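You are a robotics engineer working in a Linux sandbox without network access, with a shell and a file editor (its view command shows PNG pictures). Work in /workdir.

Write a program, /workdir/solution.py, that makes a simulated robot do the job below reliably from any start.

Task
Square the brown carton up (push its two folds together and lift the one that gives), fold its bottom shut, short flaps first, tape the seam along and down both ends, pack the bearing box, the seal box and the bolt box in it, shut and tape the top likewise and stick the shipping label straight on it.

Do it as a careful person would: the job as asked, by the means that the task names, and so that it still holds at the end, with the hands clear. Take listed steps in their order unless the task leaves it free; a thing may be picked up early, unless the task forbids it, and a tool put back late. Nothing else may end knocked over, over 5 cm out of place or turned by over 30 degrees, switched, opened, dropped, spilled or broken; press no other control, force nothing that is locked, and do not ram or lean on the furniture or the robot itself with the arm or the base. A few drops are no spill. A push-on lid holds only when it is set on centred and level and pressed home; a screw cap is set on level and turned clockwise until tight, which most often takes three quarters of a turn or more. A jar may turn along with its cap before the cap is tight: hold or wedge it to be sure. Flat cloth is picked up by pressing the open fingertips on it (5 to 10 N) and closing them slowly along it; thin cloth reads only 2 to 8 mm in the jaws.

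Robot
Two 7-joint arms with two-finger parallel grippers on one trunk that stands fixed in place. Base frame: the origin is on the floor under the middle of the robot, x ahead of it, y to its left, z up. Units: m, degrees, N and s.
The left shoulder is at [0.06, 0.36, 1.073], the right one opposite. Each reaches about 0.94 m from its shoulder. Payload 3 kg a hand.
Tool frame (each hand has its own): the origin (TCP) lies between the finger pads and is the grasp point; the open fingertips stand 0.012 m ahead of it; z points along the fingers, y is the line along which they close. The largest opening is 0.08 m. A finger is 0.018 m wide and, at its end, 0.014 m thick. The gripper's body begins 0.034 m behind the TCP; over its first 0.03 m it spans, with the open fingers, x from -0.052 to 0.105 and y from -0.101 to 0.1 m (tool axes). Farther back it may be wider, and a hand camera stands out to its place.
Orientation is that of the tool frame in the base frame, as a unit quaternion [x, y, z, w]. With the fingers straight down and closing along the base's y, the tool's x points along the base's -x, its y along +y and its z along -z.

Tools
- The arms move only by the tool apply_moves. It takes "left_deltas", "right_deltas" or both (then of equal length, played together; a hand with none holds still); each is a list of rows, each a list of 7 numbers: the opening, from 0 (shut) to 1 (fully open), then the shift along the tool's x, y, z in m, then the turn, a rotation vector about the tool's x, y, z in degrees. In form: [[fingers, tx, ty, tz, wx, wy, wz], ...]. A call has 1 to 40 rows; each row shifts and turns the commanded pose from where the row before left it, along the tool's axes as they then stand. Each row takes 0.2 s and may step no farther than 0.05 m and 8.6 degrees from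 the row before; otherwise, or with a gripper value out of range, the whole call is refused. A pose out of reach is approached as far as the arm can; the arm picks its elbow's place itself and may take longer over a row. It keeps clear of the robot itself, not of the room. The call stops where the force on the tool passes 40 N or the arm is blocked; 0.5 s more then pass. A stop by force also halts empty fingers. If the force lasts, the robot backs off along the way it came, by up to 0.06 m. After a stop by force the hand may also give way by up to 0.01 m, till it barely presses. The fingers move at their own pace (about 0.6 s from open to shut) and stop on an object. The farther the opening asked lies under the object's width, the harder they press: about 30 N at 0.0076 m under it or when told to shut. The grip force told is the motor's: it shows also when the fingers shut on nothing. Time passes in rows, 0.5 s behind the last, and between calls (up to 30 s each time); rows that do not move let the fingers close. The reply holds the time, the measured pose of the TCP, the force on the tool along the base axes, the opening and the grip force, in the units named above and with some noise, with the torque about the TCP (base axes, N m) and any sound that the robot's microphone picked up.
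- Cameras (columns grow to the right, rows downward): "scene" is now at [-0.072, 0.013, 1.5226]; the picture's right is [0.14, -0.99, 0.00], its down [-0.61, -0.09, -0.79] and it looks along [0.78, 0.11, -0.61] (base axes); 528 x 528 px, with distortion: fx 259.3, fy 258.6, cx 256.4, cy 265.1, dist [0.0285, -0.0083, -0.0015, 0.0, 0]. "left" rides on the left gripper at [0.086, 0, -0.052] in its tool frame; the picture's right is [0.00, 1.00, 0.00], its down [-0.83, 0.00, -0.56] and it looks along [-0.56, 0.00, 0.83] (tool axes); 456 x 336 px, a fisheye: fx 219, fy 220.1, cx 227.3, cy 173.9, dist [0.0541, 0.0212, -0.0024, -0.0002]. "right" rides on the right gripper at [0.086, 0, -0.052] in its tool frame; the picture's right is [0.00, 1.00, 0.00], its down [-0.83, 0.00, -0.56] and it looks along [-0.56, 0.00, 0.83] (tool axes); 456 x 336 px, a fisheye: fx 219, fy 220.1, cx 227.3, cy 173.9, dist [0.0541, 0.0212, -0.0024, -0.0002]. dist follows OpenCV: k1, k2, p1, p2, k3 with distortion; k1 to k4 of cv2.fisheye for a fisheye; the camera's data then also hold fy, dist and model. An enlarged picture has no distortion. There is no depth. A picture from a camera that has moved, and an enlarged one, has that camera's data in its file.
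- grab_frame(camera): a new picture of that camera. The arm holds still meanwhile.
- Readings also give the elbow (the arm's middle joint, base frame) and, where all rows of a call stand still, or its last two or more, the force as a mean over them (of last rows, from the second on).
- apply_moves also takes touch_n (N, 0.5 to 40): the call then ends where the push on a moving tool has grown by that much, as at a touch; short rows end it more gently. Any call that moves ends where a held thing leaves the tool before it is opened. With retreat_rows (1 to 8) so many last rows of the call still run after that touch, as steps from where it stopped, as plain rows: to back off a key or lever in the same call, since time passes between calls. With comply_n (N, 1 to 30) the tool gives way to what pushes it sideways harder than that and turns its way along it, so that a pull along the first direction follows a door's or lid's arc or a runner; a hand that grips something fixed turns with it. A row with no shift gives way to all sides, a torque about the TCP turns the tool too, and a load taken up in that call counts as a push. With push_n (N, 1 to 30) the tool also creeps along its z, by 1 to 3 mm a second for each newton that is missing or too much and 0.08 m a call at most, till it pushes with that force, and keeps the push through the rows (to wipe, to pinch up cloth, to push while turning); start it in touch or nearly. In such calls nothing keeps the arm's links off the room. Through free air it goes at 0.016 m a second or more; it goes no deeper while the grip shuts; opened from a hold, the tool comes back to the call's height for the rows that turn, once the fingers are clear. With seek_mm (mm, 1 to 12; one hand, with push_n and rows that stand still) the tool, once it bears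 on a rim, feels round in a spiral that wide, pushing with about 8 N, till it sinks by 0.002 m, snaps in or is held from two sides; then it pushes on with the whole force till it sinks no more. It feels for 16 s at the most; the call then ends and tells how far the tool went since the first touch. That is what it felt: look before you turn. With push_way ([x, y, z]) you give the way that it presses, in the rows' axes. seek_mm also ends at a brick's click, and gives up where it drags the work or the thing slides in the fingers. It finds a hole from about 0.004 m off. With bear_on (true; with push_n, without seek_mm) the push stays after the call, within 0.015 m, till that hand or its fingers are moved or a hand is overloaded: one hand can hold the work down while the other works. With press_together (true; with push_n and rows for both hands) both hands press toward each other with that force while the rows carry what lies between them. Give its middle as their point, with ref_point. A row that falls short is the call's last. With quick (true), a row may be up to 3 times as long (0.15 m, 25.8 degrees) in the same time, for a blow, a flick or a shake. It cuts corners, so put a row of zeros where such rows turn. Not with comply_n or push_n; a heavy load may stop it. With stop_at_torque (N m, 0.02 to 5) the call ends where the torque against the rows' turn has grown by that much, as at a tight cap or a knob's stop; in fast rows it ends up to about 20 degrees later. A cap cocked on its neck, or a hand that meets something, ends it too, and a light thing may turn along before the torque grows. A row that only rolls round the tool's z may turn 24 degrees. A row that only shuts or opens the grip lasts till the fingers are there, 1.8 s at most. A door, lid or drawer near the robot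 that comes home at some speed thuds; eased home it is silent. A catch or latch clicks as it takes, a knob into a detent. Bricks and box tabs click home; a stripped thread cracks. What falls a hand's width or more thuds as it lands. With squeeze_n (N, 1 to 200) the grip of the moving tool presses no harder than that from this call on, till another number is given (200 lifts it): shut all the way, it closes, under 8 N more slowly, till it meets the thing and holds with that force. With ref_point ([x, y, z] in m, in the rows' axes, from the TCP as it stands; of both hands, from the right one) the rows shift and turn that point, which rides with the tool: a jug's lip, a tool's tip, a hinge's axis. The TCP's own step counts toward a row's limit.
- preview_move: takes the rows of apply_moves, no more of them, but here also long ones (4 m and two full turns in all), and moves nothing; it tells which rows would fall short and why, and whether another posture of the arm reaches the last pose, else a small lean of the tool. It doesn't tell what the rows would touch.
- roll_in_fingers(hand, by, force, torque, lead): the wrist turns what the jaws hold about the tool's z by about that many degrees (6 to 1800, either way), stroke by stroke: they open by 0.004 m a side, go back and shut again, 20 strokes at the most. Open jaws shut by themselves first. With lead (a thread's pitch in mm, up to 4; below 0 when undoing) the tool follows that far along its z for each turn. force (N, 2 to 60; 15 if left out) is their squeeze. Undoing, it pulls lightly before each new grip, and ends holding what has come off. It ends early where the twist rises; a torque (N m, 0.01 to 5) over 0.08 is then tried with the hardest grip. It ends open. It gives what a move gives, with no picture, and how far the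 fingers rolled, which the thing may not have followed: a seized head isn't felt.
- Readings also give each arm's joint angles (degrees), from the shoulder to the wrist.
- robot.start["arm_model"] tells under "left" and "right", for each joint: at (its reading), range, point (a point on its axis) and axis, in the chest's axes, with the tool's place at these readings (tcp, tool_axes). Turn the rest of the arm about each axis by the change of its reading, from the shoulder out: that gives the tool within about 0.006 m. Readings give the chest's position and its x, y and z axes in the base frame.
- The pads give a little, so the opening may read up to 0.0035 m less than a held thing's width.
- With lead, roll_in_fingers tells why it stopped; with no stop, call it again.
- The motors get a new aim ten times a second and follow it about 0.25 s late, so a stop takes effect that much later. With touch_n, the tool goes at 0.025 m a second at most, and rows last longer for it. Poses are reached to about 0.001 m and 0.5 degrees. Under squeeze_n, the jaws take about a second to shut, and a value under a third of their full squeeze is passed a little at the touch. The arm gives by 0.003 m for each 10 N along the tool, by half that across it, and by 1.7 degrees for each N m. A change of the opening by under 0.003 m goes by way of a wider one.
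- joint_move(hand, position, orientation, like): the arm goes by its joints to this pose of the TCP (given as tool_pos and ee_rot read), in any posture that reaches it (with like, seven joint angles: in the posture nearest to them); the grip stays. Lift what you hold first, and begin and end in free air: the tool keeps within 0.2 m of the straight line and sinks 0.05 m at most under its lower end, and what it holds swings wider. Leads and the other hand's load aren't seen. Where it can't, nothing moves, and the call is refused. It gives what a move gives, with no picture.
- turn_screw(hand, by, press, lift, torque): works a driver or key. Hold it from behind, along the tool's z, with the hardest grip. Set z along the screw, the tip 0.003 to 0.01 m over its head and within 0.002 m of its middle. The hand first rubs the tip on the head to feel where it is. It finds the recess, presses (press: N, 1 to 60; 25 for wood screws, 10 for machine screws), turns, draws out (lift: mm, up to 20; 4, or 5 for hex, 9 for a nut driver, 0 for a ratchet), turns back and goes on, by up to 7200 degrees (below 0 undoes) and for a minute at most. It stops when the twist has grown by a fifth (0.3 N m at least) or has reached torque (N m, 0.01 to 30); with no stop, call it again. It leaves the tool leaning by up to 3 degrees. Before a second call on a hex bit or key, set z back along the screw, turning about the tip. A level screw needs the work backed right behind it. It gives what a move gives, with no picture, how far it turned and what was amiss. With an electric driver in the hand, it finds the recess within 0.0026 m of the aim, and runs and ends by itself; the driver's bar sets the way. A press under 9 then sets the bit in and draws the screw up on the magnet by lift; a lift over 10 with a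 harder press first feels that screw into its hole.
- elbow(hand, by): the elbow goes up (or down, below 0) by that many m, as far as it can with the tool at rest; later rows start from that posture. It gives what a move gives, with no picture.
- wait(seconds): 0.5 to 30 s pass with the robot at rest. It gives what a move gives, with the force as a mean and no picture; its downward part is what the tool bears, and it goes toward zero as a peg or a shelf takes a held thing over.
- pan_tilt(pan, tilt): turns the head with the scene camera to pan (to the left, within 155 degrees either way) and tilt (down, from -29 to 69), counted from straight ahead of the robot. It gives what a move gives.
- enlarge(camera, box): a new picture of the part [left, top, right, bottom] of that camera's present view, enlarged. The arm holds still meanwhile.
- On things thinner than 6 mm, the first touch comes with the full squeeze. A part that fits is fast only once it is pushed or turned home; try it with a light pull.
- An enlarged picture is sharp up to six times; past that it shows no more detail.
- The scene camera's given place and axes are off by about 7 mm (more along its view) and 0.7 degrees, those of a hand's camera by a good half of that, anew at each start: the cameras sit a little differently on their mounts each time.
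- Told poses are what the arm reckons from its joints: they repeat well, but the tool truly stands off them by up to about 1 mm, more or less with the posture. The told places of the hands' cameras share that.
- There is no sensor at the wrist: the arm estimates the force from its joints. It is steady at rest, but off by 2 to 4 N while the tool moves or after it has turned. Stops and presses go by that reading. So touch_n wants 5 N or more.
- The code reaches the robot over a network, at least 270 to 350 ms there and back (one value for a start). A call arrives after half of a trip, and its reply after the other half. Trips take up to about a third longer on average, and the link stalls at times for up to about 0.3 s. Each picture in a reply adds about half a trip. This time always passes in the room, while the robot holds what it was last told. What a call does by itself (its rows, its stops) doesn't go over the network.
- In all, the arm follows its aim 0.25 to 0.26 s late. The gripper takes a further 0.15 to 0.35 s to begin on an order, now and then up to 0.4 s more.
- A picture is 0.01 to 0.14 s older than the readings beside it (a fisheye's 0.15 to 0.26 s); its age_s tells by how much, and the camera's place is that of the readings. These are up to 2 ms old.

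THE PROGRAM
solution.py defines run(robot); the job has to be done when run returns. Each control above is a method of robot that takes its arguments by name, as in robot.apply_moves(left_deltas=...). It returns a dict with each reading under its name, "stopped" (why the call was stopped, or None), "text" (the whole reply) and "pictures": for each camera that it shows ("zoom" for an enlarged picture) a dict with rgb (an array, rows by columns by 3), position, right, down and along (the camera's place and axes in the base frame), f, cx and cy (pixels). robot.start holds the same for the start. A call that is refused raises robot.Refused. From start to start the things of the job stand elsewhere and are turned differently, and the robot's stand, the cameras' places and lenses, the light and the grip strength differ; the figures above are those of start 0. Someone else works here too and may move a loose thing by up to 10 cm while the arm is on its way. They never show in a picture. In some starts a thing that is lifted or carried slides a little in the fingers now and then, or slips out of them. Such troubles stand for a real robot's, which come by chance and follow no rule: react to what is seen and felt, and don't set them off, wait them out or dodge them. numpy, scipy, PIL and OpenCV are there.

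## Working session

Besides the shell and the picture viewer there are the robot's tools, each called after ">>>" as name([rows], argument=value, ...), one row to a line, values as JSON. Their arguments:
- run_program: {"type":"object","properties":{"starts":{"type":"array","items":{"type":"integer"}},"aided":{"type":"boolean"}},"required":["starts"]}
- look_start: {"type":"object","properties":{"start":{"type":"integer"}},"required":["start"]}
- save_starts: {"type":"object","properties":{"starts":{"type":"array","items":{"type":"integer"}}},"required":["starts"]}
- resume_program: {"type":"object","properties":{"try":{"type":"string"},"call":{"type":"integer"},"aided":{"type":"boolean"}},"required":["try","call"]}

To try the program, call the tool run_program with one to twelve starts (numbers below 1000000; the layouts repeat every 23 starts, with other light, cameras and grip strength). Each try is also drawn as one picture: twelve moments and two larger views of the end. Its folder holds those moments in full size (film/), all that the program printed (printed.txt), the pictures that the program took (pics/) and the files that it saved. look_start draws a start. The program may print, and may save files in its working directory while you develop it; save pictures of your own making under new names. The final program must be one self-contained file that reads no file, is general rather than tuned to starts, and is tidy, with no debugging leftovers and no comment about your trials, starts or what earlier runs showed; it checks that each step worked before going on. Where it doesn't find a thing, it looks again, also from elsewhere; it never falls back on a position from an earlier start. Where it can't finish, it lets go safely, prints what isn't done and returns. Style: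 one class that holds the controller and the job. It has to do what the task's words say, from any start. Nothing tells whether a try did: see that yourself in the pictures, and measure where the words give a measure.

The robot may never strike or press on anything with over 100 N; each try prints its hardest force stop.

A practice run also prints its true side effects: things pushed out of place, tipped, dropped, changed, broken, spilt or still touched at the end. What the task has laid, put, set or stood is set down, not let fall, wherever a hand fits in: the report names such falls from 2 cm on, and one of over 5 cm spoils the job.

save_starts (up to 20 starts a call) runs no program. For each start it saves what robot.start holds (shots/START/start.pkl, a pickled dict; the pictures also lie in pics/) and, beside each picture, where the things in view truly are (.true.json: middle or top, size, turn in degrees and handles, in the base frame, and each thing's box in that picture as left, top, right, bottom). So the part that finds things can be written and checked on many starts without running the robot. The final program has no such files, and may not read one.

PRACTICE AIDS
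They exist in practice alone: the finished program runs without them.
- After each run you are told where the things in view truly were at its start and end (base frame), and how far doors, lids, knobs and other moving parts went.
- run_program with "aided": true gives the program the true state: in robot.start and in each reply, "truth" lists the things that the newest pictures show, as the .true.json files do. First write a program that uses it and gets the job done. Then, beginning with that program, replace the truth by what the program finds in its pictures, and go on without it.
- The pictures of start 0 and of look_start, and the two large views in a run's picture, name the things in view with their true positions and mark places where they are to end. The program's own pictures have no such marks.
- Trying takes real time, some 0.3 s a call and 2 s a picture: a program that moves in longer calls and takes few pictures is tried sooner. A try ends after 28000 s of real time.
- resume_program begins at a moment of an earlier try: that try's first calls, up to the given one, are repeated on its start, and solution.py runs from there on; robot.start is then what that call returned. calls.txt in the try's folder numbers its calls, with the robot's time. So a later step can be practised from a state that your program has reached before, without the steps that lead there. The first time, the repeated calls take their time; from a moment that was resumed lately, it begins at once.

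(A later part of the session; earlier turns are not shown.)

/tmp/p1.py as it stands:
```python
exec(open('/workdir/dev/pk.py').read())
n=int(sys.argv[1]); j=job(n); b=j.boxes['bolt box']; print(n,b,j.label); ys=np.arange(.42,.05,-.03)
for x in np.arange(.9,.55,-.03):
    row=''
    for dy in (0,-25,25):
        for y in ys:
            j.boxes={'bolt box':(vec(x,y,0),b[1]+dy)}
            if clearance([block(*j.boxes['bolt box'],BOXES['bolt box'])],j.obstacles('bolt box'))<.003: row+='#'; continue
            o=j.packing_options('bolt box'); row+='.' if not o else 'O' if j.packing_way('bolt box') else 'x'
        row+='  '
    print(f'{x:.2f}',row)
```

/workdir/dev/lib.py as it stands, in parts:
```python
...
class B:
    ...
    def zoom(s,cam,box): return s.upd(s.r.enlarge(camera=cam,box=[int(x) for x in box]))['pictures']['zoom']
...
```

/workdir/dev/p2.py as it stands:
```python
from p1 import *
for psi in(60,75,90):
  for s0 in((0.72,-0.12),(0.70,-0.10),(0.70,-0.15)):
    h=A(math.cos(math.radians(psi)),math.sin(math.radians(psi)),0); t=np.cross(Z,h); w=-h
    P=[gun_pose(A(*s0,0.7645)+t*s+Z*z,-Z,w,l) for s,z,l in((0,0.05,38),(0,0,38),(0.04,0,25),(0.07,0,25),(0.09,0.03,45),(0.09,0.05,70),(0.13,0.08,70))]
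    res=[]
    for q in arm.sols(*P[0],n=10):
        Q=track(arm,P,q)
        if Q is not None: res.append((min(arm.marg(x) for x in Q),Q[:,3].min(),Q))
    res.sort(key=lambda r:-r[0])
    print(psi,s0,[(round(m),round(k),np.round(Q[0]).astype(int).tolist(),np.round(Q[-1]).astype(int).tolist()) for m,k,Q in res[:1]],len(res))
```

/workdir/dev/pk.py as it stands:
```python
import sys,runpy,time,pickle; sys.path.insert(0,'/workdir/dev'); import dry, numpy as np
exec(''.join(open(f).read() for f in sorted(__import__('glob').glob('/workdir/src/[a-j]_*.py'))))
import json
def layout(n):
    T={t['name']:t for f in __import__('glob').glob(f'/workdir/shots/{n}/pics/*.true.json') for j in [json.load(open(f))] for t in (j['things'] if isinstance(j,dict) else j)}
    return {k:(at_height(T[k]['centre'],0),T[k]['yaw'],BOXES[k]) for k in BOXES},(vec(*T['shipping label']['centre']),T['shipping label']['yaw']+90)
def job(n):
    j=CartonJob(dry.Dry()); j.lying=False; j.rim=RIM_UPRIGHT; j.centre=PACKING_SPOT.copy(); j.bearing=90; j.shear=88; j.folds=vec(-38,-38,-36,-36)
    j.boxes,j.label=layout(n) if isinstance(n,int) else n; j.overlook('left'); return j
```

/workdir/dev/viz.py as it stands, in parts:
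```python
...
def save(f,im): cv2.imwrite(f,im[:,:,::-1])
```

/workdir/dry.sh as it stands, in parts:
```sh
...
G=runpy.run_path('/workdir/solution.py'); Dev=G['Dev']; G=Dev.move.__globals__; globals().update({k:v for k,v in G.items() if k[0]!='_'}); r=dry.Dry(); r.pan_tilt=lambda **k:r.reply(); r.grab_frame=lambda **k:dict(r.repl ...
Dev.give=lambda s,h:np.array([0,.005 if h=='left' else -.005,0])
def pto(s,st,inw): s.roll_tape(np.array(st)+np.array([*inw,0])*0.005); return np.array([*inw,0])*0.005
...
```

View /tmp/m.png

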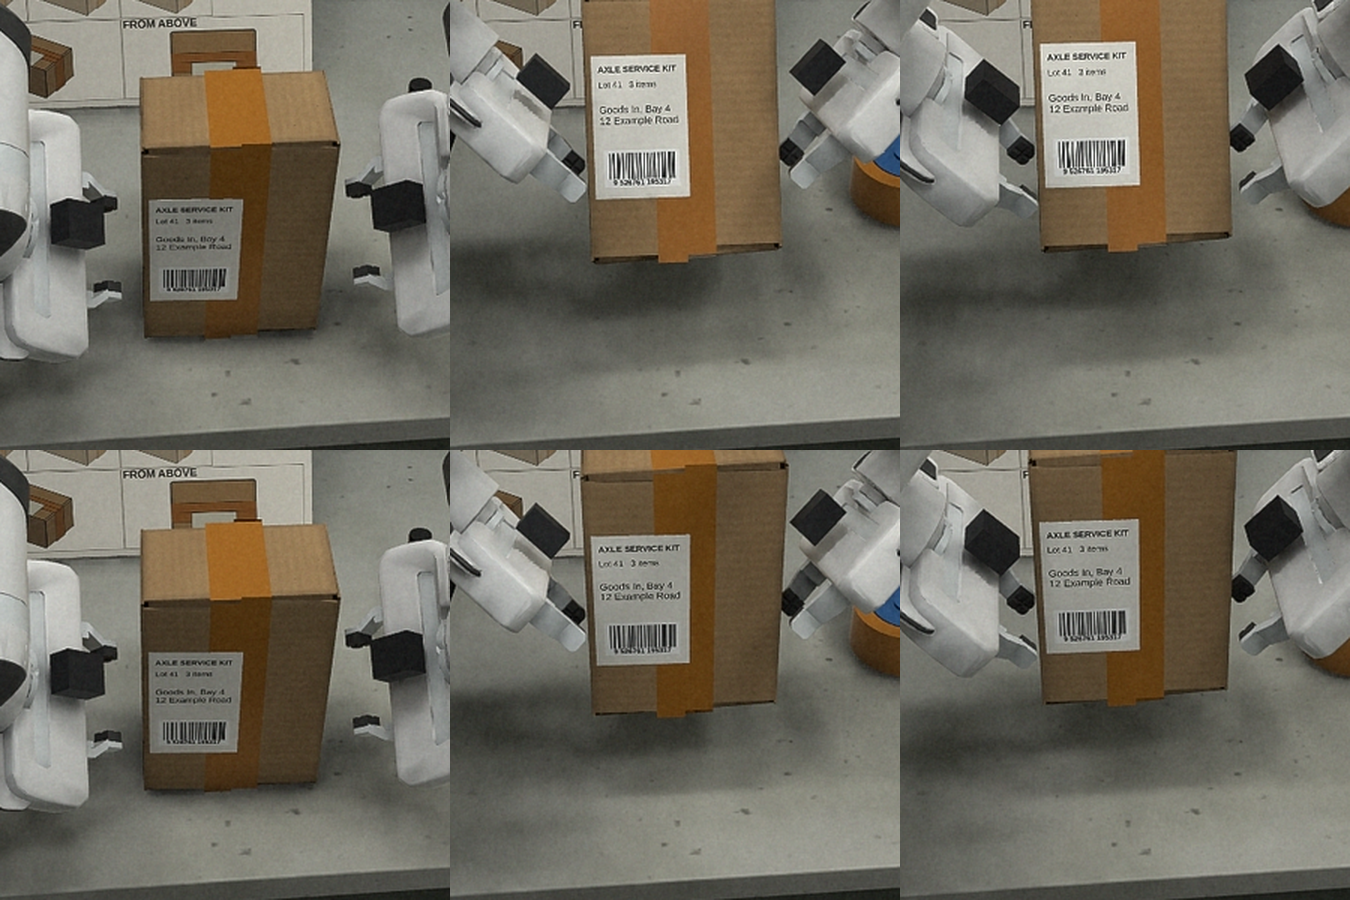

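```bash
cd /workdir && ls runs/00[1-9]*/pics/*zoom.png 2>/dev/null | head -20; python3 - <<'E'
from PIL import Image
import glob
fs=sorted(glob.glob('runs/00[1-4]*/pics/*zoom.png'))[:6]
W=Image.new('RGB',(500*3,500*2))
for i,f in enumerate(fs):
    im=Image.open(f); im.thumbnail((500,500)); W.paste(im,(500*(i%3),500*(i//3)))
W.save('/tmp/m.png')
E
```

```text
runs/002_start0/pics/001_zoom.png
runs/002_start0/pics/002_zoom.png
runs/002_start0/pics/003_zoom.png
runs/002_start0/pics/004_zoom.png
runs/002_start0/pics/005_zoom.png
runs/002_start0/pics/006_zoom.png
runs/002_start0/pics/008_zoom.png
runs/002_start0/pics/010_zoom.png
runs/002_start0/pics/011_zoom.png
runs/004_start8/pics/006_zoom.png
runs/004_start8/pics/011_zoom.png
runs/004_start8/pics/018_zoom.png
runs/004_start8/pics/024_zoom.png
runs/004_start8/pics/027_zoom.png
runs/005_start8/pics/002_zoom.png
runs/005_start8/pics/009_zoom.png
runs/005_start8/pics/014_zoom.png
runs/005_start8/pics/018_zoom.png
runs/005_start8/pics/022_zoom.png
runs/005_start8/pics/025_zoom.png
```

View /tmp/m.png

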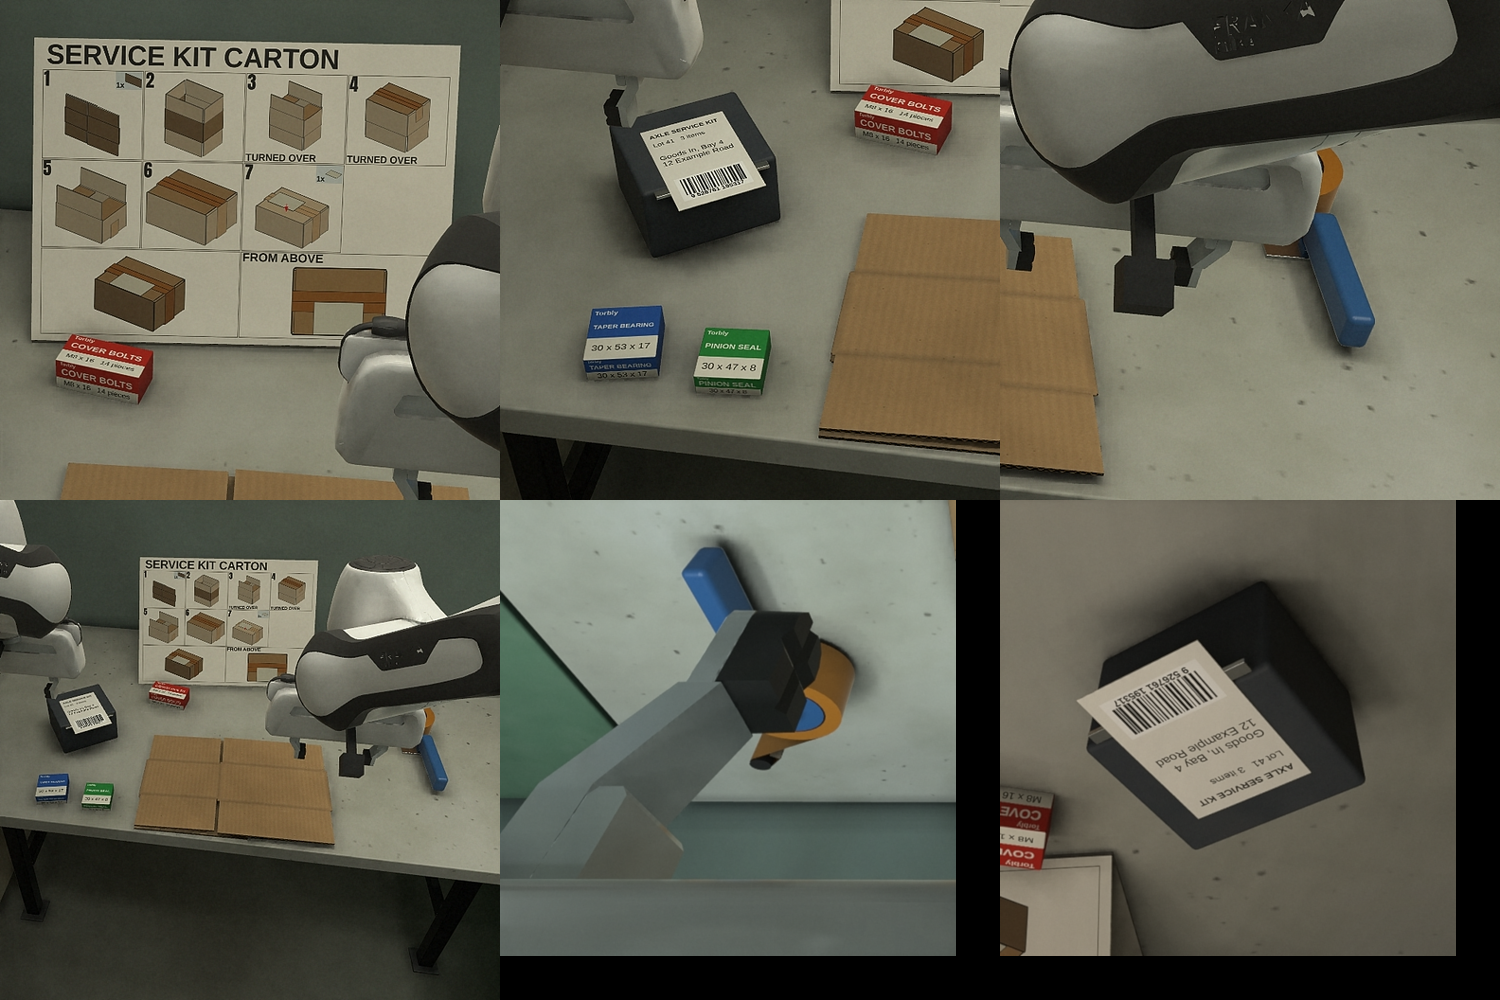

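```bash
cd /workdir
./build.py && timeout 500 ./dry.sh 2>&1 | tail -9 | cut -c1-160; ./build.py --final; awk 'length>120' solution.py | wc -l; cat /tmp/p3.py | cut -c1-260
```

```text
== 14 sticking the label on t=752.6000000000187
    plan left [-21  23  16 114 -99   0   1] margin 24 cpu 0.2
    plan left [ 39  26 -30 114  99   1   7] margin 20 cpu 0.2
take_label:1676      marg L24(j5) R51(j4) q4 96/123 q6 6/67 ely 0.46 gap 580 err 0 | [-24,47,23,96,-132,9,25] [-6,-7,2,123,8,67,-115] hh inf
      HANDS stick_label:1701 24
      HANDS stick_label:1702 13
stick_label:1702     marg L39(j5) R43(j2) q4 104/60 q6 10/72 ely 0.32 gap 10 err 0 | [0,40,29,104,-125,10,18] [9,55,17,68,10,72,-123] hh 19
FAILED RuntimeError('the carton is not under the fingers')

0
exec(open('/tmp/p2.py').read().replace("__main__","x"))
seed=int(sys.argv[1]); rng=np.random.default_rng(seed)
if seed==0:
    j=job(0)
    for name in BOXES:
        print(name,[(round(r*1000),round(g[0]*1000),t) for r,g,t,p in j.placings(name)]); del j.boxes[name]
    j=job(6); j.boxes['bearing box']=(vec(.705,.379,0),118,BOXES['bearing box']); trial(j,'52')
    for n in range(9): trial(job(n),str(n))
else:
  for k in range(int(sys.argv[2])):
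    n=int(rng.integers(9)); j=job(n); name=list(BOXES)[rng.integers(3)]
    while True:
        c,b,sz=j.boxes[name]; c=c+heading(rng.uniform(0,360))*rng.uniform(.04,.1)
        ob=j.obstacles(but=name)
        if clearance([block(c,b,sz)],ob)>.005 and .58<c[0]<.95: break
    j.boxes[name]=(c,b,sz); trial(j,f'{n} {name[:4]}')
```

```bash
cd /workdir && sed -i 's/else -.005,0\])/else -.005,.002])/' dry.sh && cat /tmp/p2.py | cut -c1-300
```

```text
exec(open('/workdir/dev/pk.py').read())
rng=np.random.default_rng(1)
def trial(j,tag):
    out=[tag]
    for name in BOXES:
        P=list(j.placings(name))
        for k in range(5):
            t=time.time(); c,b,sz=j.boxes[name]; w=j.packing_way(name,c,P)
            if w: break
            try: _,way=j.drag_route(name,P)
            except TypeError: out.append(f'{name[:4]} NOWAY {c[:2].round(3)} {time.time()-t:.0f}s'); break
            e=c+way[-1][0]+way[-1][1]@vec(0,0,TIP)-way[0][0]-way[0][1]@vec(0,0,TIP); e=e-unit(at_height(e-c,0)+1e-9)*.006; m=j.plan('left',[shifted(way[0],Z*.16),*way,shifted(way[-1],Z*.16)],j.obstacles())[1]; x=way[0][1][:,0]
            out.append(f'{name[:4]} ({c[0]:.2f},{c[1]:.2f})>({e[0]:.2f},{e[1]:.2f}) az{math.degrees(math.atan2(x[1],x[0])):.0f} m{m:.0f} {time.time()-t:.0f}s'); j.boxes[name]=(at_height(e+rng.normal(0,.002,3),0),b+rng.normal(0,3),sz)
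        else: out.append('LOOP')
        del j.boxes[name]
    print(*out,sep=' | ',flush=True)
if __name__=='__main__':
    for n in map(int,sys.argv[1].split(',')): trial(job(n),str(n))
```

>>> run_program(starts=[115,116,117,118,119,120,121,122,123,124,125,126])

```text
start 115: the program ran to its end; ended at 1513 s after 722 calls; force stops 0; side effects: pk bolts on the floor; picture: runs/072_start115/film.png
truly, at the start (base frame, m): brown carton middle [0.674, 0.072, 0.742], turned -89.0 degrees; bearing box middle [0.608, 0.34, 0.752], turned -78.0 degrees; brown carton inside top [0.63, 0.071, 0.818], turned -89.0 degrees; seal box middle [0.603, 0.251, 0.75], turned -85.0 degrees; bolt box middle [0.924, 0.163, 0.757], turned -101.0 degrees; shipping label middle [0.768, 0.316, 0.815], turned -56.0 degrees; brown carton back bottom flap middle [0.589, -0.08, 0.751], turned to 0.0 degrees (shut 90.0, open 0.0); brown carton left bottom flap middle [0.589, 0.1, 0.748], turned to 0.0 degrees (shut 90.0, open 0.0); brown carton front bottom flap middle [0.585, 0.07, 0.742], turned to 0.0 degrees (shut 90.0, open 0.0); brown carton back wall middle [0.678, -0.078, 0.751], turned to 178.0 degrees (shut 90.0, open 0.0); brown carton left wall middle [0.674, 0.102, 0.748], turned to 2.0 degrees (shut 90.0, open 0.0)
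truly, at the end (base frame, m): brown carton middle [0.369, -0.004, 0.052], turned 13.0 degrees; brown carton inside top [0.351, 0.07, 0.097], turned 13.0 degrees; shipping label middle [0.768, 0.316, 0.815], turned -56.0 degrees; blue tape gun middle [0.887, -0.371, 0.769], turned 2.0 degrees
truly, parts that move: brown carton back bottom flap turns from 90 (shut) to 0 (open) degrees: 0 at the start, 0 to 90.3 on the way, 90 at the end; brown carton left bottom flap turns from 90 (shut) to 0 (open) degrees: 0 at the start, 0 to 108.3 on the way, 89.7 at the end; brown carton front bottom flap turns from 90 (shut) to 0 (open) degrees: 0 at the start, 0 to 90.4 on the way, 90 at the end; brown carton back wall turns from 90 (shut) to 0 (open) degrees: 178 at the start, 45 to 178 on the way, 92.5 at the end; brown carton left wall turns from 90 (shut) to 0 (open) degrees: 2 at the start, 2 to 135 on the way, 87.5 at the end; brown carton back top flap turns from 90 (shut) to 0 (open) degrees: 0 at the start, -78 to 90.1 on the way, 90.1 at the end; brown carton left top flap turns from 90 (shut) to 0 (open) degrees: 0 at the start, -75.8 to 107.2 on the way, 90 at the end; brown carton front top flap turns from 90 (shut) to 0 (open) degrees: 0 at the start, -78.1 to 90.4 on the way, 90.3 at the end
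Setback in taking the tape gun: the tape gun does not sit in the hand
Setback in shutting and taping the top: the tape does not take
Setback in shutting and taping the top: the carton is not to be seen
Setback in shutting and taping the top: the carton is not to be seen
Setback in shutting and taping the top: the carton is not to be seen
Setback in shutting and taping the top: the carton is not to be seen
Setback in shutting and taping the top: the carton is not to be seen
Setback in shutting and taping the top: the carton is not to be seen
Setback in shutting and taping the top: the carton is not to be seen
Setback in shutting and taping the top: the carton is not to be seen
Not done: shutting and taping the top; sticking the label on; pressing the label down; putting the tape gun back

start 116: the program ran to its end; ended at 1229 s after 531 calls; force stops 0; side effects: none; picture: runs/072_start116/film.png
truly, at the start (base frame, m): bearing box middle [0.609, 0.339, 0.752], turned -65.0 degrees; brown carton inside top [0.622, 0.076, 0.818], turned -89.0 degrees; seal box middle [0.66, 0.25, 0.75], turned -120.0 degrees; bolt box middle [0.894, 0.222, 0.757], turned -91.0 degrees; shipping label middle [0.788, 0.394, 0.815], turned -128.0 degrees; brown carton back wall middle [0.669, -0.074, 0.751], turned to 178.0 degrees (shut 90.0, open 0.0); brown carton back bottom flap middle [0.581, -0.075, 0.751], turned to 0.0 degrees (shut 90.0, open 0.0); brown carton back top flap middle [0.758, -0.072, 0.751], turned to 0.0 degrees (shut 90.0, open 0.0); brown carton front bottom flap middle [0.578, 0.075, 0.742], turned to 0.0 degrees (shut 90.0, open 0.0); brown carton left wall middle [0.667, 0.106, 0.748], turned to 2.0 degrees (shut 90.0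, open 0.0); brown carton left bottom flap middle [0.582, 0.105, 0.748], turned to 0.0 degrees (shut 90.0, open 0.0); brown carton front top flap middle [0.756, 0.078, 0.742], turned to 0.0 degrees (shut 90.0, open 0.0); brown carton left top flap middle [0.751, 0.108, 0.748], turned to 0.0 degrees (shut 90.0, open 0.0); blue tape gun middle [0.802, -0.325, 0.769], turned 36.0 degrees; label feeder middle [0.809, 0.378, 0.777], turned -128.0 degrees
truly, at the end (base frame, m): brown carton middle [0.624, -0.128, 0.793], turned 150.0 degrees; shipping label middle [0.677, -0.029, 0.845], turned -120.0 degrees; brown carton left top flap middle [0.718, -0.097, 0.839], turned to 89.7 degrees (shut 90.0, open 0.0); brown carton right top flap middle [0.601, -0.024, 0.839], turned to 89.7 degrees (shut 90.0, open 0.0); brown carton front top flap middle [0.643, -0.095, 0.843], turned to 90.0 degrees (shut 90.0, open 0.0); brown carton back top flap middle [0.677, -0.026, 0.843], turned to 90.0 degrees (shut 90.0, open 0.0); brown carton right wall middle [0.568, -0.006, 0.792], turned to 87.5 degrees (shut 90.0, open 0.0); brown carton left wall middle [0.752, -0.115, 0.792], turned to 87.5 degrees (shut 90.0, open 0.0); brown carton back wall middle [0.696, 0.007, 0.792], turned to 92.5 degrees (shut 90.0, open 0.0); blue tape gun middle [0.801, -0.325, 0.769], turned 36.0 degrees
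truly, parts that move: brown carton back wall turns from 90 (shut) to 0 (open) degrees: 178 at the start, 45 to 178 on the way, 92.5 at the end; brown carton back bottom flap turns from 90 (shut) to 0 (open) degrees: 0 at the start, 0 to 90.3 on the way, 89.9 at the end; brown carton back top flap turns from 90 (shut) to 0 (open) degrees: 0 at the start, -77.6 to 90.3 on the way, 90 at the end; brown carton front bottom flap turns from 90 (shut) to 0 (open) degrees: 0 at the start, 0 to 90.4 on the way, 89.9 at the end; brown carton left wall turns from 90 (shut) to 0 (open) degrees: 2 at the start, 2 to 135 on the way, 87.5 at the end; brown carton left bottom flap turns from 90 (shut) to 0 (open) degrees: 0 at the start, 0 to 110.4 on the way, 89.7 at the end; brown carton front top flap turns from 90 (shut) to 0 (open) degrees: 0 at the start, -77.7 to 90.3 on the way, 90 at the end; brown carton left top flap turns from 90 (shut) to 0 (open) degrees: 0 at the start, -74.3 to 105.9 on the way, 89.7 at the end
The carton is packed, taped and labelled.

start 117: the program ran to its end; ended at 1155 s after 527 calls; force stops 0; side effects: none; picture: runs/072_start117/film.png
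truly, at the start (base frame, m): bearing box middle [0.654, 0.356, 0.752], turned -101.0 degrees; brown carton inside top [0.698, 0.035, 0.818], turned -102.0 degrees; seal box middle [0.601, 0.225, 0.75], turned -121.0 degrees; bolt box middle [0.922, 0.173, 0.757], turned -86.0 degrees; shipping label middle [0.788, 0.367, 0.815], turned -62.0 degrees; brown carton back bottom flap middle [0.625, -0.103, 0.751], turned to 0.0 degrees (shut 90.0, open 0.0); brown carton right bottom flap middle [0.623, -0.133, 0.744], turned to -0.0 degrees (shut 90.0, open 0.0); brown carton back wall middle [0.712, -0.121, 0.751], turned to 178.0 degrees (shut 90.0, open 0.0); brown carton front bottom flap middle [0.655, 0.044, 0.742], turned to 0.0 degrees (shut 90.0, open 0.0); brown carton left bottom flap middle [0.665, 0.073, 0.748], turned to 0.0 degrees (shut 90.0, open 0.0); brown carton back top flap middle [0.799, -0.139, 0.751], turned to 0.0 degrees (shut 90.0, open 0.0); label feeder middle [0.811, 0.38, 0.777], turned -62.0 degrees; brown carton left wall middle [0.748, 0.056, 0.748], turned to 2.0 degrees (shut 90.0, open 0.0); brown carton front top flap middle [0.829, 0.008, 0.742], turned to 0.0 degrees (shut 90.0, open 0.0); brown carton left top flap middle [0.831, 0.038, 0.748], turned to 0.0 degrees (shut 90.0, open 0.0)
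truly, at the end (base frame, m): brown carton middle [0.625, -0.131, 0.793], turned 150.0 degrees; shipping label middle [0.676, -0.034, 0.845], turned -120.0 degrees; brown carton left top flap middle [0.719, -0.098, 0.839], turned to 89.7 degrees (shut 90.0, open 0.0); brown carton front top flap middle [0.644, -0.097, 0.843], turned to 90.0 degrees (shut 90.0, open 0.0); brown carton right top flap middle [0.601, -0.027, 0.839], turned to 89.7 degrees (shut 90.0, open 0.0); brown carton back top flap middle [0.677, -0.027, 0.843], turned to 90.1 degrees (shut 90.0, open 0.0); brown carton left wall middle [0.753, -0.116, 0.792], turned to 87.5 degrees (shut 90.0, open 0.0); brown carton right wall middle [0.568, -0.009, 0.792], turned to 87.5 degrees (shut 90.0, open 0.0); brown carton back wall middle [0.696, 0.006, 0.792], turned to 92.5 degrees (shut 90.0, open 0.0); blue tape gun middle [0.837, -0.391, 0.769], turned 4.0 degrees
truly, parts that move: brown carton back bottom flap turns from 90 (shut) to 0 (open) degrees: 0 at the start, -0.1 to 90.3 on the way, 89.9 at the end; brown carton right bottom flap turns from 90 (shut) to 0 (open) degrees: -0 at the start, -0 to 110.4 on the way, 89.7 at the end; brown carton back wall turns from 90 (shut) to 0 (open) degrees: 178 at the start, 45 to 178 on the way, 92.5 at the end; brown carton front bottom flap turns from 90 (shut) to 0 (open) degrees: 0 at the start, 0 to 90.4 on the way, 89.9 at the end; brown carton left bottom flap turns from 90 (shut) to 0 (open) degrees: 0 at the start, 0 to 109.3 on the way, 89.7 at the end; brown carton back top flap turns from 90 (shut) to 0 (open) degrees: 0 at the start, -78.4 to 90.3 on the way, 90.1 at the end; brown carton left wall turns from 90 (shut) to 0 (open) degrees: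 2 at the start, 2 to 135 on the way, 87.5 at the end; brown carton front top flap turns from 90 (shut) to 0 (open) degrees: 0 at the start, -78.4 to 90.4 on the way, 90 at the end
The carton is packed, taped and labelled.

start 118: the program ran to its end; ended at 1321 s after 567 calls; force stops 0; side effects: none; picture: runs/072_start118/film.png
truly, at the start (base frame, m): brown carton middle [0.675, 0.045, 0.742], turned -98.0 degrees; bearing box middle [0.669, 0.358, 0.752], turned -86.0 degrees; brown carton inside top [0.631, 0.051, 0.818], turned -98.0 degrees; seal box middle [0.623, 0.212, 0.75], turned -89.0 degrees; bolt box middle [0.901, 0.151, 0.757], turned -84.0 degrees; shipping label middle [0.76, 0.255, 0.815], turned -98.0 degrees; brown carton back wall middle [0.656, -0.103, 0.751], turned to 178.0 degrees (shut 90.0, open 0.0); brown carton back bottom flap middle [0.568, -0.091, 0.751], turned to 0.0 degrees (shut 90.0, open 0.0); brown carton back top flap middle [0.744, -0.115, 0.751], turned to 0.0 degrees (shut 90.0, open 0.0); blue tape gun middle [0.781, -0.34, 0.769], turned 10.0 degrees; label feeder middle [0.786, 0.251, 0.777], turned -98.0 degrees; brown carton front bottom flap middle [0.587, 0.057, 0.742], turned to 0.0 degrees (shut 90.0, open 0.0); brown carton front top flap middle [0.764, 0.034, 0.742], turned to 0.0 degrees (shut 90.0, open 0.0); brown carton left bottom flap middle [0.595, 0.086, 0.748], turned to 0.0 degrees (shut 90.0, open 0.0); brown carton left wall middle [0.679, 0.075, 0.748], turned to 2.0 degrees (shut 90.0, open 0.0); brown carton left top flap middle [0.764, 0.064, 0.748], turned to 0.0 degrees (shut 90.0, open 0.0)
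truly, at the end (base frame, m): brown carton middle [0.623, -0.131, 0.792], turned 150.0 degrees; shipping label middle [0.677, -0.034, 0.845], turned -120.0 degrees; brown carton left top flap middle [0.718, -0.099, 0.839], turned to 89.7 degrees (shut 90.0, open 0.0); brown carton front top flap middle [0.643, -0.098, 0.843], turned to 90.0 degrees (shut 90.0, open 0.0); brown carton right top flap middle [0.601, -0.027, 0.839], turned to 89.7 degrees (shut 90.0, open 0.0); brown carton back top flap middle [0.676, -0.028, 0.843], turned to 90.0 degrees (shut 90.0, open 0.0); brown carton left wall middle [0.752, -0.117, 0.792], turned to 87.5 degrees (shut 90.0, open 0.0); brown carton right wall middle [0.567, -0.009, 0.792], turned to 87.5 degrees (shut 90.0, open 0.0); brown carton back wall middle [0.696, 0.004, 0.792], turned to 92.5 degrees (shut 90.0, open 0.0); blue tape gun middle [0.781, -0.34, 0.769], turned 10.0 degrees; label feeder middle [0.786, 0.251, 0.777], turned -98.0 degrees
truly, parts that move: brown carton back wall turns from 90 (shut) to 0 (open) degrees: 178 at the start, 45 to 178 on the way, 92.5 at the end; brown carton back bottom flap turns from 90 (shut) to 0 (open) degrees: 0 at the start, 0 to 90.3 on the way, 90 at the end; brown carton back top flap turns from 90 (shut) to 0 (open) degrees: 0 at the start, -77.8 to 90.3 on the way, 90 at the end; brown carton front bottom flap turns from 90 (shut) to 0 (open) degrees: 0 at the start, 0 to 90.4 on the way, 90 at the end; brown carton front top flap turns from 90 (shut) to 0 (open) degrees: 0 at the start, -78.2 to 90.4 on the way, 90 at the end; brown carton left bottom flap turns from 90 (shut) to 0 (open) degrees: 0 at the start, 0 to 109.6 on the way, 89.7 at the end; brown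 carton left wall turns from 90 (shut) to 0 (open) degrees: 2 at the start, 2 to 135 on the way, 87.5 at the end; brown carton left top flap turns from 90 (shut) to 0 (open) degrees: 0 at the start, -74.1 to 107.3 on the way, 89.7 at the end
The carton is packed, taped and labelled.

start 119: the program ran to its end; ended at 1283 s after 579 calls; force stops 0; side effects: none; picture: runs/072_start119/film.png
truly, at the start (base frame, m): brown carton middle [0.643, 0.066, 0.742], turned -90.0 degrees; bearing box middle [0.713, 0.386, 0.752], turned -73.0 degrees; brown carton inside top [0.599, 0.065, 0.818], turned -90.0 degrees; seal box middle [0.637, 0.227, 0.75], turned -79.0 degrees; bolt box middle [0.897, 0.248, 0.757], turned -80.0 degrees; shipping label middle [0.749, 0.268, 0.815], turned -100.0 degrees; brown carton back bottom flap middle [0.555, -0.085, 0.751], turned to 0.0 degrees (shut 90.0, open 0.0); brown carton front bottom flap middle [0.555, 0.065, 0.742], turned to 0.0 degrees (shut 90.0, open 0.0); brown carton left bottom flap middle [0.558, 0.095, 0.748], turned to 0.0 degrees (shut 90.0, open 0.0); brown carton back wall middle [0.644, -0.084, 0.751], turned to 178.0 degrees (shut 90.0, open 0.0); brown carton left wall middle [0.643, 0.096, 0.748], turned to 2.0 degrees (shut 90.0, open 0.0); label feeder middle [0.775, 0.263, 0.777], turned -100.0 degrees; brown carton back top flap middle [0.733, -0.084, 0.751], turned to 0.0 degrees (shut 90.0, open 0.0); brown carton front top flap middle [0.732, 0.066, 0.742], turned to 0.0 degrees (shut 90.0, open 0.0); brown carton left top flap middle [0.728, 0.096, 0.748], turned to 0.0 degrees (shut 90.0, open 0.0)
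truly, at the end (base frame, m): brown carton middle [0.624, -0.132, 0.793], turned 150.0 degrees; shipping label middle [0.675, -0.032, 0.845], turned -120.0 degrees; brown carton left top flap middle [0.718, -0.099, 0.839], turned to 89.8 degrees (shut 90.0, open 0.0); brown carton front top flap middle [0.643, -0.099, 0.843], turned to 90.0 degrees (shut 90.0, open 0.0); brown carton right top flap middle [0.601, -0.028, 0.839], turned to 89.8 degrees (shut 90.0, open 0.0); brown carton back top flap middle [0.676, -0.029, 0.843], turned to 90.1 degrees (shut 90.0, open 0.0); brown carton left wall middle [0.752, -0.117, 0.792], turned to 87.5 degrees (shut 90.0, open 0.0); brown carton right wall middle [0.567, -0.01, 0.792], turned to 87.5 degrees (shut 90.0, open 0.0); brown carton back wall middle [0.695, 0.004, 0.792], turned to 92.5 degrees (shut 90.0, open 0.0); blue tape gun middle [0.752, -0.341, 0.769], turned 3.0 degrees; label feeder middle [0.775, 0.263, 0.777], turned -100.0 degrees; leaflet middle [1.047, -0.111, 0.873], turned -88.0 degrees
truly, parts that move: brown carton back bottom flap turns from 90 (shut) to 0 (open) degrees: 0 at the start, -0.2 to 90.3 on the way, 89.9 at the end; brown carton front bottom flap turns from 90 (shut) to 0 (open) degrees: 0 at the start, -0.2 to 90.4 on the way, 89.9 at the end; brown carton left bottom flap turns from 90 (shut) to 0 (open) degrees: 0 at the start, 0 to 108.5 on the way, 89.7 at the end; brown carton back wall turns from 90 (shut) to 0 (open) degrees: 178 at the start, 45 to 178 on the way, 92.5 at the end; brown carton left wall turns from 90 (shut) to 0 (open) degrees: 2 at the start, 2 to 135 on the way, 87.5 at the end; brown carton back top flap turns from 90 (shut) to 0 (open) degrees: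 0 at the start, -77.6 to 90.3 on the way, 90.1 at the end; brown carton front top flap turns from 90 (shut) to 0 (open) degrees: 0 at the start, -77.8 to 90.4 on the way, 90 at the end; brown carton left top flap turns from 90 (shut) to 0 (open) degrees: 0 at the start, -75.2 to 107.6 on the way, 89.8 at the end
Setback in shutting and taping the bottom: stopped in row 19 (right hand): the held thing left the tool; the commanded pose is now the measured one
Setback in packing the bearing box: stopped in row 2 (left hand): the held thing left the tool; the commanded pose is now the measured one
The carton is packed, taped and labelled.

start 120: the program ran to its end; ended at 1201 s after 540 calls; force stops 0; side effects: none; picture: runs/072_start120/film.png
truly, at the start (base frame, m): brown carton middle [0.667, 0.054, 0.742], turned -71.0 degrees; bearing box middle [0.779, 0.391, 0.752], turned -92.0 degrees; brown carton inside top [0.625, 0.04, 0.818], turned -71.0 degrees; seal box middle [0.748, 0.278, 0.75], turned -64.0 degrees; bolt box middle [0.908, 0.168, 0.757], turned -105.0 degrees; shipping label middle [0.917, 0.313, 0.815], turned -101.0 degrees; brown carton back bottom flap middle [0.631, -0.116, 0.751], turned to 0.0 degrees (shut 90.0, open 0.0); brown carton back wall middle [0.715, -0.088, 0.751], turned to 178.0 degrees (shut 90.0, open 0.0); brown carton back top flap middle [0.799, -0.059, 0.751], turned to 0.0 degrees (shut 90.0, open 0.0); brown carton front bottom flap middle [0.583, 0.026, 0.742], turned to 0.0 degrees (shut 90.0, open 0.0); brown carton left bottom flap middle [0.577, 0.055, 0.748], turned to 0.0 degrees (shut 90.0, open 0.0); brown carton left wall middle [0.657, 0.083, 0.748], turned to 2.0 degrees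 (shut 90.0, open 0.0); blue tape gun middle [0.795, -0.343, 0.769], turned 6.0 degrees; brown carton front top flap middle [0.751, 0.083, 0.742], turned to 0.0 degrees (shut 90.0, open 0.0); brown carton left top flap middle [0.738, 0.11, 0.748], turned to 0.0 degrees (shut 90.0, open 0.0)
truly, at the end (base frame, m): brown carton middle [0.623, -0.13, 0.792], turned 149.0 degrees; shipping label middle [0.677, -0.036, 0.845], turned -121.0 degrees; brown carton left top flap middle [0.717, -0.099, 0.839], turned to 89.7 degrees (shut 90.0, open 0.0); brown carton right top flap middle [0.601, -0.026, 0.839], turned to 89.7 degrees (shut 90.0, open 0.0); brown carton front top flap middle [0.642, -0.098, 0.843], turned to 90.0 degrees (shut 90.0, open 0.0); brown carton back top flap middle [0.676, -0.028, 0.843], turned to 90.0 degrees (shut 90.0, open 0.0); brown carton right wall middle [0.567, -0.008, 0.792], turned to 87.5 degrees (shut 90.0, open 0.0); brown carton left wall middle [0.751, -0.118, 0.792], turned to 87.5 degrees (shut 90.0, open 0.0); brown carton back wall middle [0.696, 0.005, 0.792], turned to 92.5 degrees (shut 90.0, open 0.0); blue tape gun middle [0.794, -0.343, 0.769], turned 6.0 degrees
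truly, parts that move: brown carton back bottom flap turns from 90 (shut) to 0 (open) degrees: 0 at the start, 0 to 90.3 on the way, 90 at the end; brown carton back wall turns from 90 (shut) to 0 (open) degrees: 178 at the start, 45 to 178 on the way, 92.5 at the end; brown carton back top flap turns from 90 (shut) to 0 (open) degrees: 0 at the start, -78.7 to 90.3 on the way, 90 at the end; brown carton front bottom flap turns from 90 (shut) to 0 (open) degrees: 0 at the start, 0 to 90.4 on the way, 89.9 at the end; brown carton left bottom flap turns from 90 (shut) to 0 (open) degrees: 0 at the start, 0 to 109.7 on the way, 89.7 at the end; brown carton left wall turns from 90 (shut) to 0 (open) degrees: 2 at the start, 2 to 135 on the way, 87.5 at the end; brown carton front top flap turns from 90 (shut) to 0 (open) degrees: 0 at the start, -78.4 to 90.4 on the way, 90 at the end; brown carton left top flap turns from 90 (shut) to 0 (open) degrees: 0 at the start, -75.3 to 107.3 on the way, 89.7 at the end
The carton is packed, taped and labelled.

start 121: the program ran to its end; ended at 1190 s after 532 calls; force stops 0; side effects: none; picture: runs/072_start121/film.png
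truly, at the start (base frame, m): brown carton middle [0.667, 0.03, 0.742], turned -77.0 degrees; bearing box middle [0.671, 0.323, 0.752], turned -65.0 degrees; brown carton inside top [0.624, 0.02, 0.818], turned -77.0 degrees; seal box middle [0.788, 0.245, 0.75], turned -123.0 degrees; bolt box middle [0.917, 0.191, 0.757], turned -104.0 degrees; shipping label middle [0.787, 0.389, 0.815], turned -85.0 degrees; brown carton back bottom flap middle [0.615, -0.136, 0.751], turned to 0.0 degrees (shut 90.0, open 0.0); brown carton back wall middle [0.702, -0.116, 0.751], turned to 178.0 degrees (shut 90.0, open 0.0); brown carton front bottom flap middle [0.581, 0.009, 0.742], turned to 0.0 degrees (shut 90.0, open 0.0); brown carton back top flap middle [0.788, -0.095, 0.751], turned to 0.0 degrees (shut 90.0, open 0.0); brown carton left bottom flap middle [0.578, 0.04, 0.748], turned to 0.0 degrees (shut 90.0, open 0.0); brown carton left wall middle [0.66, 0.059, 0.748], turned to 2.0 degrees (shut 90.0, open 0.0); brown carton front top flap middle [0.754, 0.051, 0.742], turned to 0.0 degrees (shut 90.0, open 0.0); brown carton left top flap middle [0.743, 0.079, 0.748], turned to 0.0 degrees (shut 90.0, open 0.0); blue tape gun middle [0.801, -0.372, 0.769], turned 24.0 degrees
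truly, at the end (base frame, m): brown carton middle [0.623, -0.131, 0.793], turned 150.0 degrees; shipping label middle [0.674, -0.032, 0.845], turned -120.0 degrees; brown carton left top flap middle [0.717, -0.099, 0.839], turned to 89.7 degrees (shut 90.0, open 0.0); brown carton front top flap middle [0.642, -0.098, 0.843], turned to 89.9 degrees (shut 90.0, open 0.0); brown carton right top flap middle [0.6, -0.028, 0.839], turned to 89.7 degrees (shut 90.0, open 0.0); brown carton back top flap middle [0.675, -0.028, 0.843], turned to 89.9 degrees (shut 90.0, open 0.0); brown carton left wall middle [0.751, -0.117, 0.792], turned to 87.5 degrees (shut 90.0, open 0.0); brown carton right wall middle [0.566, -0.01, 0.792], turned to 87.5 degrees (shut 90.0, open 0.0); brown carton back wall middle [0.694, 0.005, 0.792], turned to 92.5 degrees (shut 90.0, open 0.0); blue tape gun middle [0.801, -0.37, 0.769], turned 24.0 degrees
truly, parts that move: brown carton back bottom flap turns from 90 (shut) to 0 (open) degrees: 0 at the start, 0 to 90.3 on the way, 89.9 at the end; brown carton back wall turns from 90 (shut) to 0 (open) degrees: 178 at the start, 45 to 178 on the way, 92.5 at the end; brown carton front bottom flap turns from 90 (shut) to 0 (open) degrees: 0 at the start, 0 to 90.4 on the way, 89.9 at the end; brown carton back top flap turns from 90 (shut) to 0 (open) degrees: 0 at the start, -78.6 to 90.3 on the way, 89.9 at the end; brown carton left bottom flap turns from 90 (shut) to 0 (open) degrees: 0 at the start, 0 to 110.9 on the way, 89.7 at the end; brown carton left wall turns from 90 (shut) to 0 (open) degrees: 2 at the start, 2 to 135 on the way, 87.5 at the end; brown carton front top flap turns from 90 (shut) to 0 (open) degrees: 0 at the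 start, -78.7 to 90.4 on the way, 89.9 at the end; brown carton left top flap turns from 90 (shut) to 0 (open) degrees: 0 at the start, -75.1 to 107.4 on the way, 89.7 at the end
The carton is packed, taped and labelled.

start 122: the program ran to its end; ended at 1221 s after 534 calls; force stops 0; side effects: none; picture: runs/072_start122/film.png
truly, at the start (base frame, m): brown carton middle [0.725, 0.025, 0.742], turned -94.0 degrees; bearing box middle [0.659, 0.329, 0.752], turned -95.0 degrees; brown carton inside top [0.68, 0.029, 0.818], turned -94.0 degrees; seal box middle [0.658, 0.219, 0.75], turned -99.0 degrees; bolt box middle [0.922, 0.164, 0.757], turned -95.0 degrees; shipping label middle [0.751, 0.272, 0.815], turned -81.0 degrees; brown carton back bottom flap middle [0.624, -0.117, 0.751], turned to 0.0 degrees (shut 90.0, open 0.0); brown carton back wall middle [0.713, -0.124, 0.751], turned to 178.0 degrees (shut 90.0, open 0.0); brown carton front bottom flap middle [0.636, 0.032, 0.742], turned to 0.0 degrees (shut 90.0, open 0.0); brown carton left bottom flap middle [0.642, 0.062, 0.748], turned to 0.0 degrees (shut 90.0, open 0.0); brown carton back top flap middle [0.802, -0.131, 0.751], turned to 0.0 degrees (shut 90.0, open 0.0); brown carton left wall middle [0.727, 0.055, 0.748], turned to 2.0 degrees (shut 90.0, open 0.0); brown carton front top flap middle [0.813, 0.019, 0.742], turned to 0.0 degrees (shut 90.0, open 0.0); brown carton left top flap middle [0.812, 0.049, 0.748], turned to 0.0 degrees (shut 90.0, open 0.0); label feeder middle [0.777, 0.276, 0.777], turned -81.0 degrees; blue tape gun middle [0.81, -0.353, 0.769], turned 2.0 degrees
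truly, at the end (base frame, m): brown carton middle [0.623, -0.131, 0.793], turned 150.0 degrees; shipping label middle [0.675, -0.032, 0.845], turned -121.0 degrees; brown carton left top flap middle [0.718, -0.099, 0.839], turned to 89.7 degrees (shut 90.0, open 0.0); brown carton right top flap middle [0.601, -0.027, 0.839], turned to 89.7 degrees (shut 90.0, open 0.0); brown carton front top flap middle [0.642, -0.098, 0.843], turned to 90.0 degrees (shut 90.0, open 0.0); brown carton back top flap middle [0.676, -0.028, 0.843], turned to 90.0 degrees (shut 90.0, open 0.0); brown carton right wall middle [0.567, -0.009, 0.792], turned to 87.4 degrees (shut 90.0, open 0.0); brown carton left wall middle [0.751, -0.117, 0.792], turned to 87.4 degrees (shut 90.0, open 0.0); brown carton back wall middle [0.695, 0.005, 0.792], turned to 92.6 degrees (shut 90.0, open 0.0); blue tape gun middle [0.81, -0.354, 0.769], turned 2.0 degrees; label feeder middle [0.777, 0.276, 0.777], turned -81.0 degrees
truly, parts that move: brown carton back bottom flap turns from 90 (shut) to 0 (open) degrees: 0 at the start, -0.1 to 90.3 on the way, 89.9 at the end; brown carton back wall turns from 90 (shut) to 0 (open) degrees: 178 at the start, 45 to 178 on the way, 92.6 at the end; brown carton front bottom flap turns from 90 (shut) to 0 (open) degrees: 0 at the start, 0 to 90.4 on the way, 89.9 at the end; brown carton left bottom flap turns from 90 (shut) to 0 (open) degrees: 0 at the start, 0 to 111.5 on the way, 89.7 at the end; brown carton back top flap turns from 90 (shut) to 0 (open) degrees: 0 at the start, -78.5 to 90.3 on the way, 90 at the end; brown carton left wall turns from 90 (shut) to 0 (open) degrees: 2 at the start, 2 to 135 on the way, 87.4 at the end; brown carton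 front top flap turns from 90 (shut) to 0 (open) degrees: 0 at the start, -78.6 to 90.4 on the way, 90 at the end; brown carton left top flap turns from 90 (shut) to 0 (open) degrees: 0 at the start, -74.6 to 106.5 on the way, 89.7 at the end
The carton is packed, taped and labelled.

start 123: the program ran to its end; ended at 1200 s after 529 calls; force stops 0; side effects: none; picture: runs/072_start123/film.png
truly, at the start (base frame, m): brown carton middle [0.73, 0.06, 0.742], turned -90.0 degrees; bearing box middle [0.65, 0.34, 0.752], turned -93.0 degrees; brown carton inside top [0.685, 0.06, 0.818], turned -90.0 degrees; seal box middle [0.66, 0.24, 0.75], turned -86.0 degrees; bolt box middle [0.91, 0.175, 0.757], turned -93.0 degrees; shipping label middle [0.815, 0.335, 0.815], turned -90.0 degrees; brown carton back bottom flap middle [0.641, -0.09, 0.751], turned to 0.0 degrees (shut 90.0, open 0.0); brown carton back wall middle [0.73, -0.09, 0.751], turned to 178.0 degrees (shut 90.0, open 0.0); brown carton back top flap middle [0.819, -0.09, 0.751], turned to 0.0 degrees (shut 90.0, open 0.0); blue tape gun middle [0.754, -0.356, 0.769], turned 10.0 degrees; brown carton front bottom flap middle [0.641, 0.06, 0.742], turned to 0.0 degrees (shut 90.0, open 0.0); brown carton left bottom flap middle [0.645, 0.09, 0.748], turned to 0.0 degrees (shut 90.0, open 0.0); brown carton left wall middle [0.73, 0.09, 0.748], turned to 2.0 degrees (shut 90.0, open 0.0); brown carton front top flap middle [0.819, 0.06, 0.742], turned to 0.0 degrees (shut 90.0, open 0.0); brown carton left top flap middle [0.815, 0.09, 0.748], turned to 0.0 degrees (shut 90.0, open 0.0); label feeder middle [0.841, 0.335, 0.777], turned -90.0 degrees
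truly, at the end (base frame, m): brown carton middle [0.623, -0.131, 0.793], turned 150.0 degrees; shipping label middle [0.675, -0.033, 0.845], turned -120.0 degrees; brown carton left top flap middle [0.718, -0.099, 0.839], turned to 89.7 degrees (shut 90.0, open 0.0); brown carton right top flap middle [0.601, -0.027, 0.839], turned to 89.7 degrees (shut 90.0, open 0.0); brown carton front top flap middle [0.643, -0.098, 0.843], turned to 90.0 degrees (shut 90.0, open 0.0); brown carton back top flap middle [0.676, -0.028, 0.843], turned to 90.0 degrees (shut 90.0, open 0.0); brown carton right wall middle [0.567, -0.009, 0.792], turned to 87.5 degrees (shut 90.0, open 0.0); brown carton left wall middle [0.752, -0.117, 0.792], turned to 87.5 degrees (shut 90.0, open 0.0); brown carton back wall middle [0.695, 0.005, 0.792], turned to 92.5 degrees (shut 90.0, open 0.0); blue tape gun middle [0.754, -0.357, 0.769], turned 11.0 degrees
truly, parts that move: brown carton back bottom flap turns from 90 (shut) to 0 (open) degrees: 0 at the start, -0.2 to 90.3 on the way, 89.9 at the end; brown carton back wall turns from 90 (shut) to 0 (open) degrees: 178 at the start, 45 to 178 on the way, 92.5 at the end; brown carton back top flap turns from 90 (shut) to 0 (open) degrees: 0 at the start, -77.8 to 90.3 on the way, 90 at the end; brown carton front bottom flap turns from 90 (shut) to 0 (open) degrees: 0 at the start, -0.2 to 90.4 on the way, 89.9 at the end; brown carton left bottom flap turns from 90 (shut) to 0 (open) degrees: 0 at the start, 0 to 113.2 on the way, 89.7 at the end; brown carton left wall turns from 90 (shut) to 0 (open) degrees: 2 at the start, 2 to 135 on the way, 87.5 at the end; brown carton front top flap turns from 90 (shut) to 0 (open) degrees: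 0 at the start, -78.4 to 90.4 on the way, 90 at the end; brown carton left top flap turns from 90 (shut) to 0 (open) degrees: 0 at the start, -75.2 to 107.7 on the way, 89.7 at the end
The carton is packed, taped and labelled.

start 124: the program ran to its end; ended at 1234 s after 544 calls; force stops 0; side effects: none; picture: runs/072_start124/film.png
truly, at the start (base frame, m): brown carton middle [0.73, 0.06, 0.742], turned -90.0 degrees; bearing box middle [0.65, 0.34, 0.752], turned -93.0 degrees; brown carton inside top [0.685, 0.06, 0.818], turned -90.0 degrees; seal box middle [0.66, 0.24, 0.75], turned -86.0 degrees; bolt box middle [0.91, 0.175, 0.757], turned -93.0 degrees; shipping label middle [0.815, 0.335, 0.815], turned -90.0 degrees; brown carton back bottom flap middle [0.641, -0.09, 0.751], turned to 0.0 degrees (shut 90.0, open 0.0); brown carton back wall middle [0.73, -0.09, 0.751], turned to 178.0 degrees (shut 90.0, open 0.0); label feeder middle [0.841, 0.335, 0.777], turned -90.0 degrees; brown carton front bottom flap middle [0.641, 0.06, 0.742], turned to 0.0 degrees (shut 90.0, open 0.0); brown carton back top flap middle [0.819, -0.09, 0.751], turned to 0.0 degrees (shut 90.0, open 0.0); brown carton left bottom flap middle [0.645, 0.09, 0.748], turned to 0.0 degrees (shut 90.0, open 0.0); brown carton left wall middle [0.73, 0.09, 0.748], turned to 2.0 degrees (shut 90.0, open 0.0); blue tape gun middle [0.754, -0.356, 0.769], turned 10.0 degrees; brown carton front top flap middle [0.819, 0.06, 0.742], turned to 0.0 degrees (shut 90.0, open 0.0); brown carton left top flap middle [0.815, 0.09, 0.748], turned to 0.0 degrees (shut 90.0, open 0.0)
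truly, at the end (base frame, m): brown carton middle [0.624, -0.131, 0.793], turned 150.0 degrees; shipping label middle [0.676, -0.033, 0.845], turned -120.0 degrees; brown carton left top flap middle [0.719, -0.099, 0.839], turned to 89.7 degrees (shut 90.0, open 0.0); brown carton front top flap middle [0.644, -0.098, 0.843], turned to 90.0 degrees (shut 90.0, open 0.0); brown carton right top flap middle [0.601, -0.028, 0.839], turned to 89.7 degrees (shut 90.0, open 0.0); brown carton back top flap middle [0.676, -0.028, 0.843], turned to 90.0 degrees (shut 90.0, open 0.0); brown carton left wall middle [0.753, -0.116, 0.792], turned to 87.5 degrees (shut 90.0, open 0.0); brown carton right wall middle [0.567, -0.01, 0.792], turned to 87.5 degrees (shut 90.0, open 0.0); brown carton back wall middle [0.695, 0.005, 0.792], turned to 92.5 degrees (shut 90.0, open 0.0); blue tape gun middle [0.754, -0.355, 0.769], turned 11.0 degrees
truly, parts that move: brown carton back bottom flap turns from 90 (shut) to 0 (open) degrees: 0 at the start, 0 to 90.3 on the way, 89.9 at the end; brown carton back wall turns from 90 (shut) to 0 (open) degrees: 178 at the start, 45 to 178 on the way, 92.5 at the end; brown carton front bottom flap turns from 90 (shut) to 0 (open) degrees: 0 at the start, 0 to 90.4 on the way, 89.9 at the end; brown carton back top flap turns from 90 (shut) to 0 (open) degrees: 0 at the start, -78.6 to 90.3 on the way, 90 at the end; brown carton left bottom flap turns from 90 (shut) to 0 (open) degrees: 0 at the start, 0 to 109.1 on the way, 89.7 at the end; brown carton left wall turns from 90 (shut) to 0 (open) degrees: 2 at the start, 2 to 135 on the way, 87.5 at the end; brown carton front top flap turns from 90 (shut) to 0 (open) degrees: 0 at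 the start, -77.4 to 90.4 on the way, 90 at the end; brown carton left top flap turns from 90 (shut) to 0 (open) degrees: 0 at the start, -75 to 106.8 on the way, 89.7 at the end
The carton is packed, taped and labelled.

start 125: the program ran to its end; ended at 1236 s after 541 calls; force stops 0; side effects: none; picture: runs/072_start125/film.png
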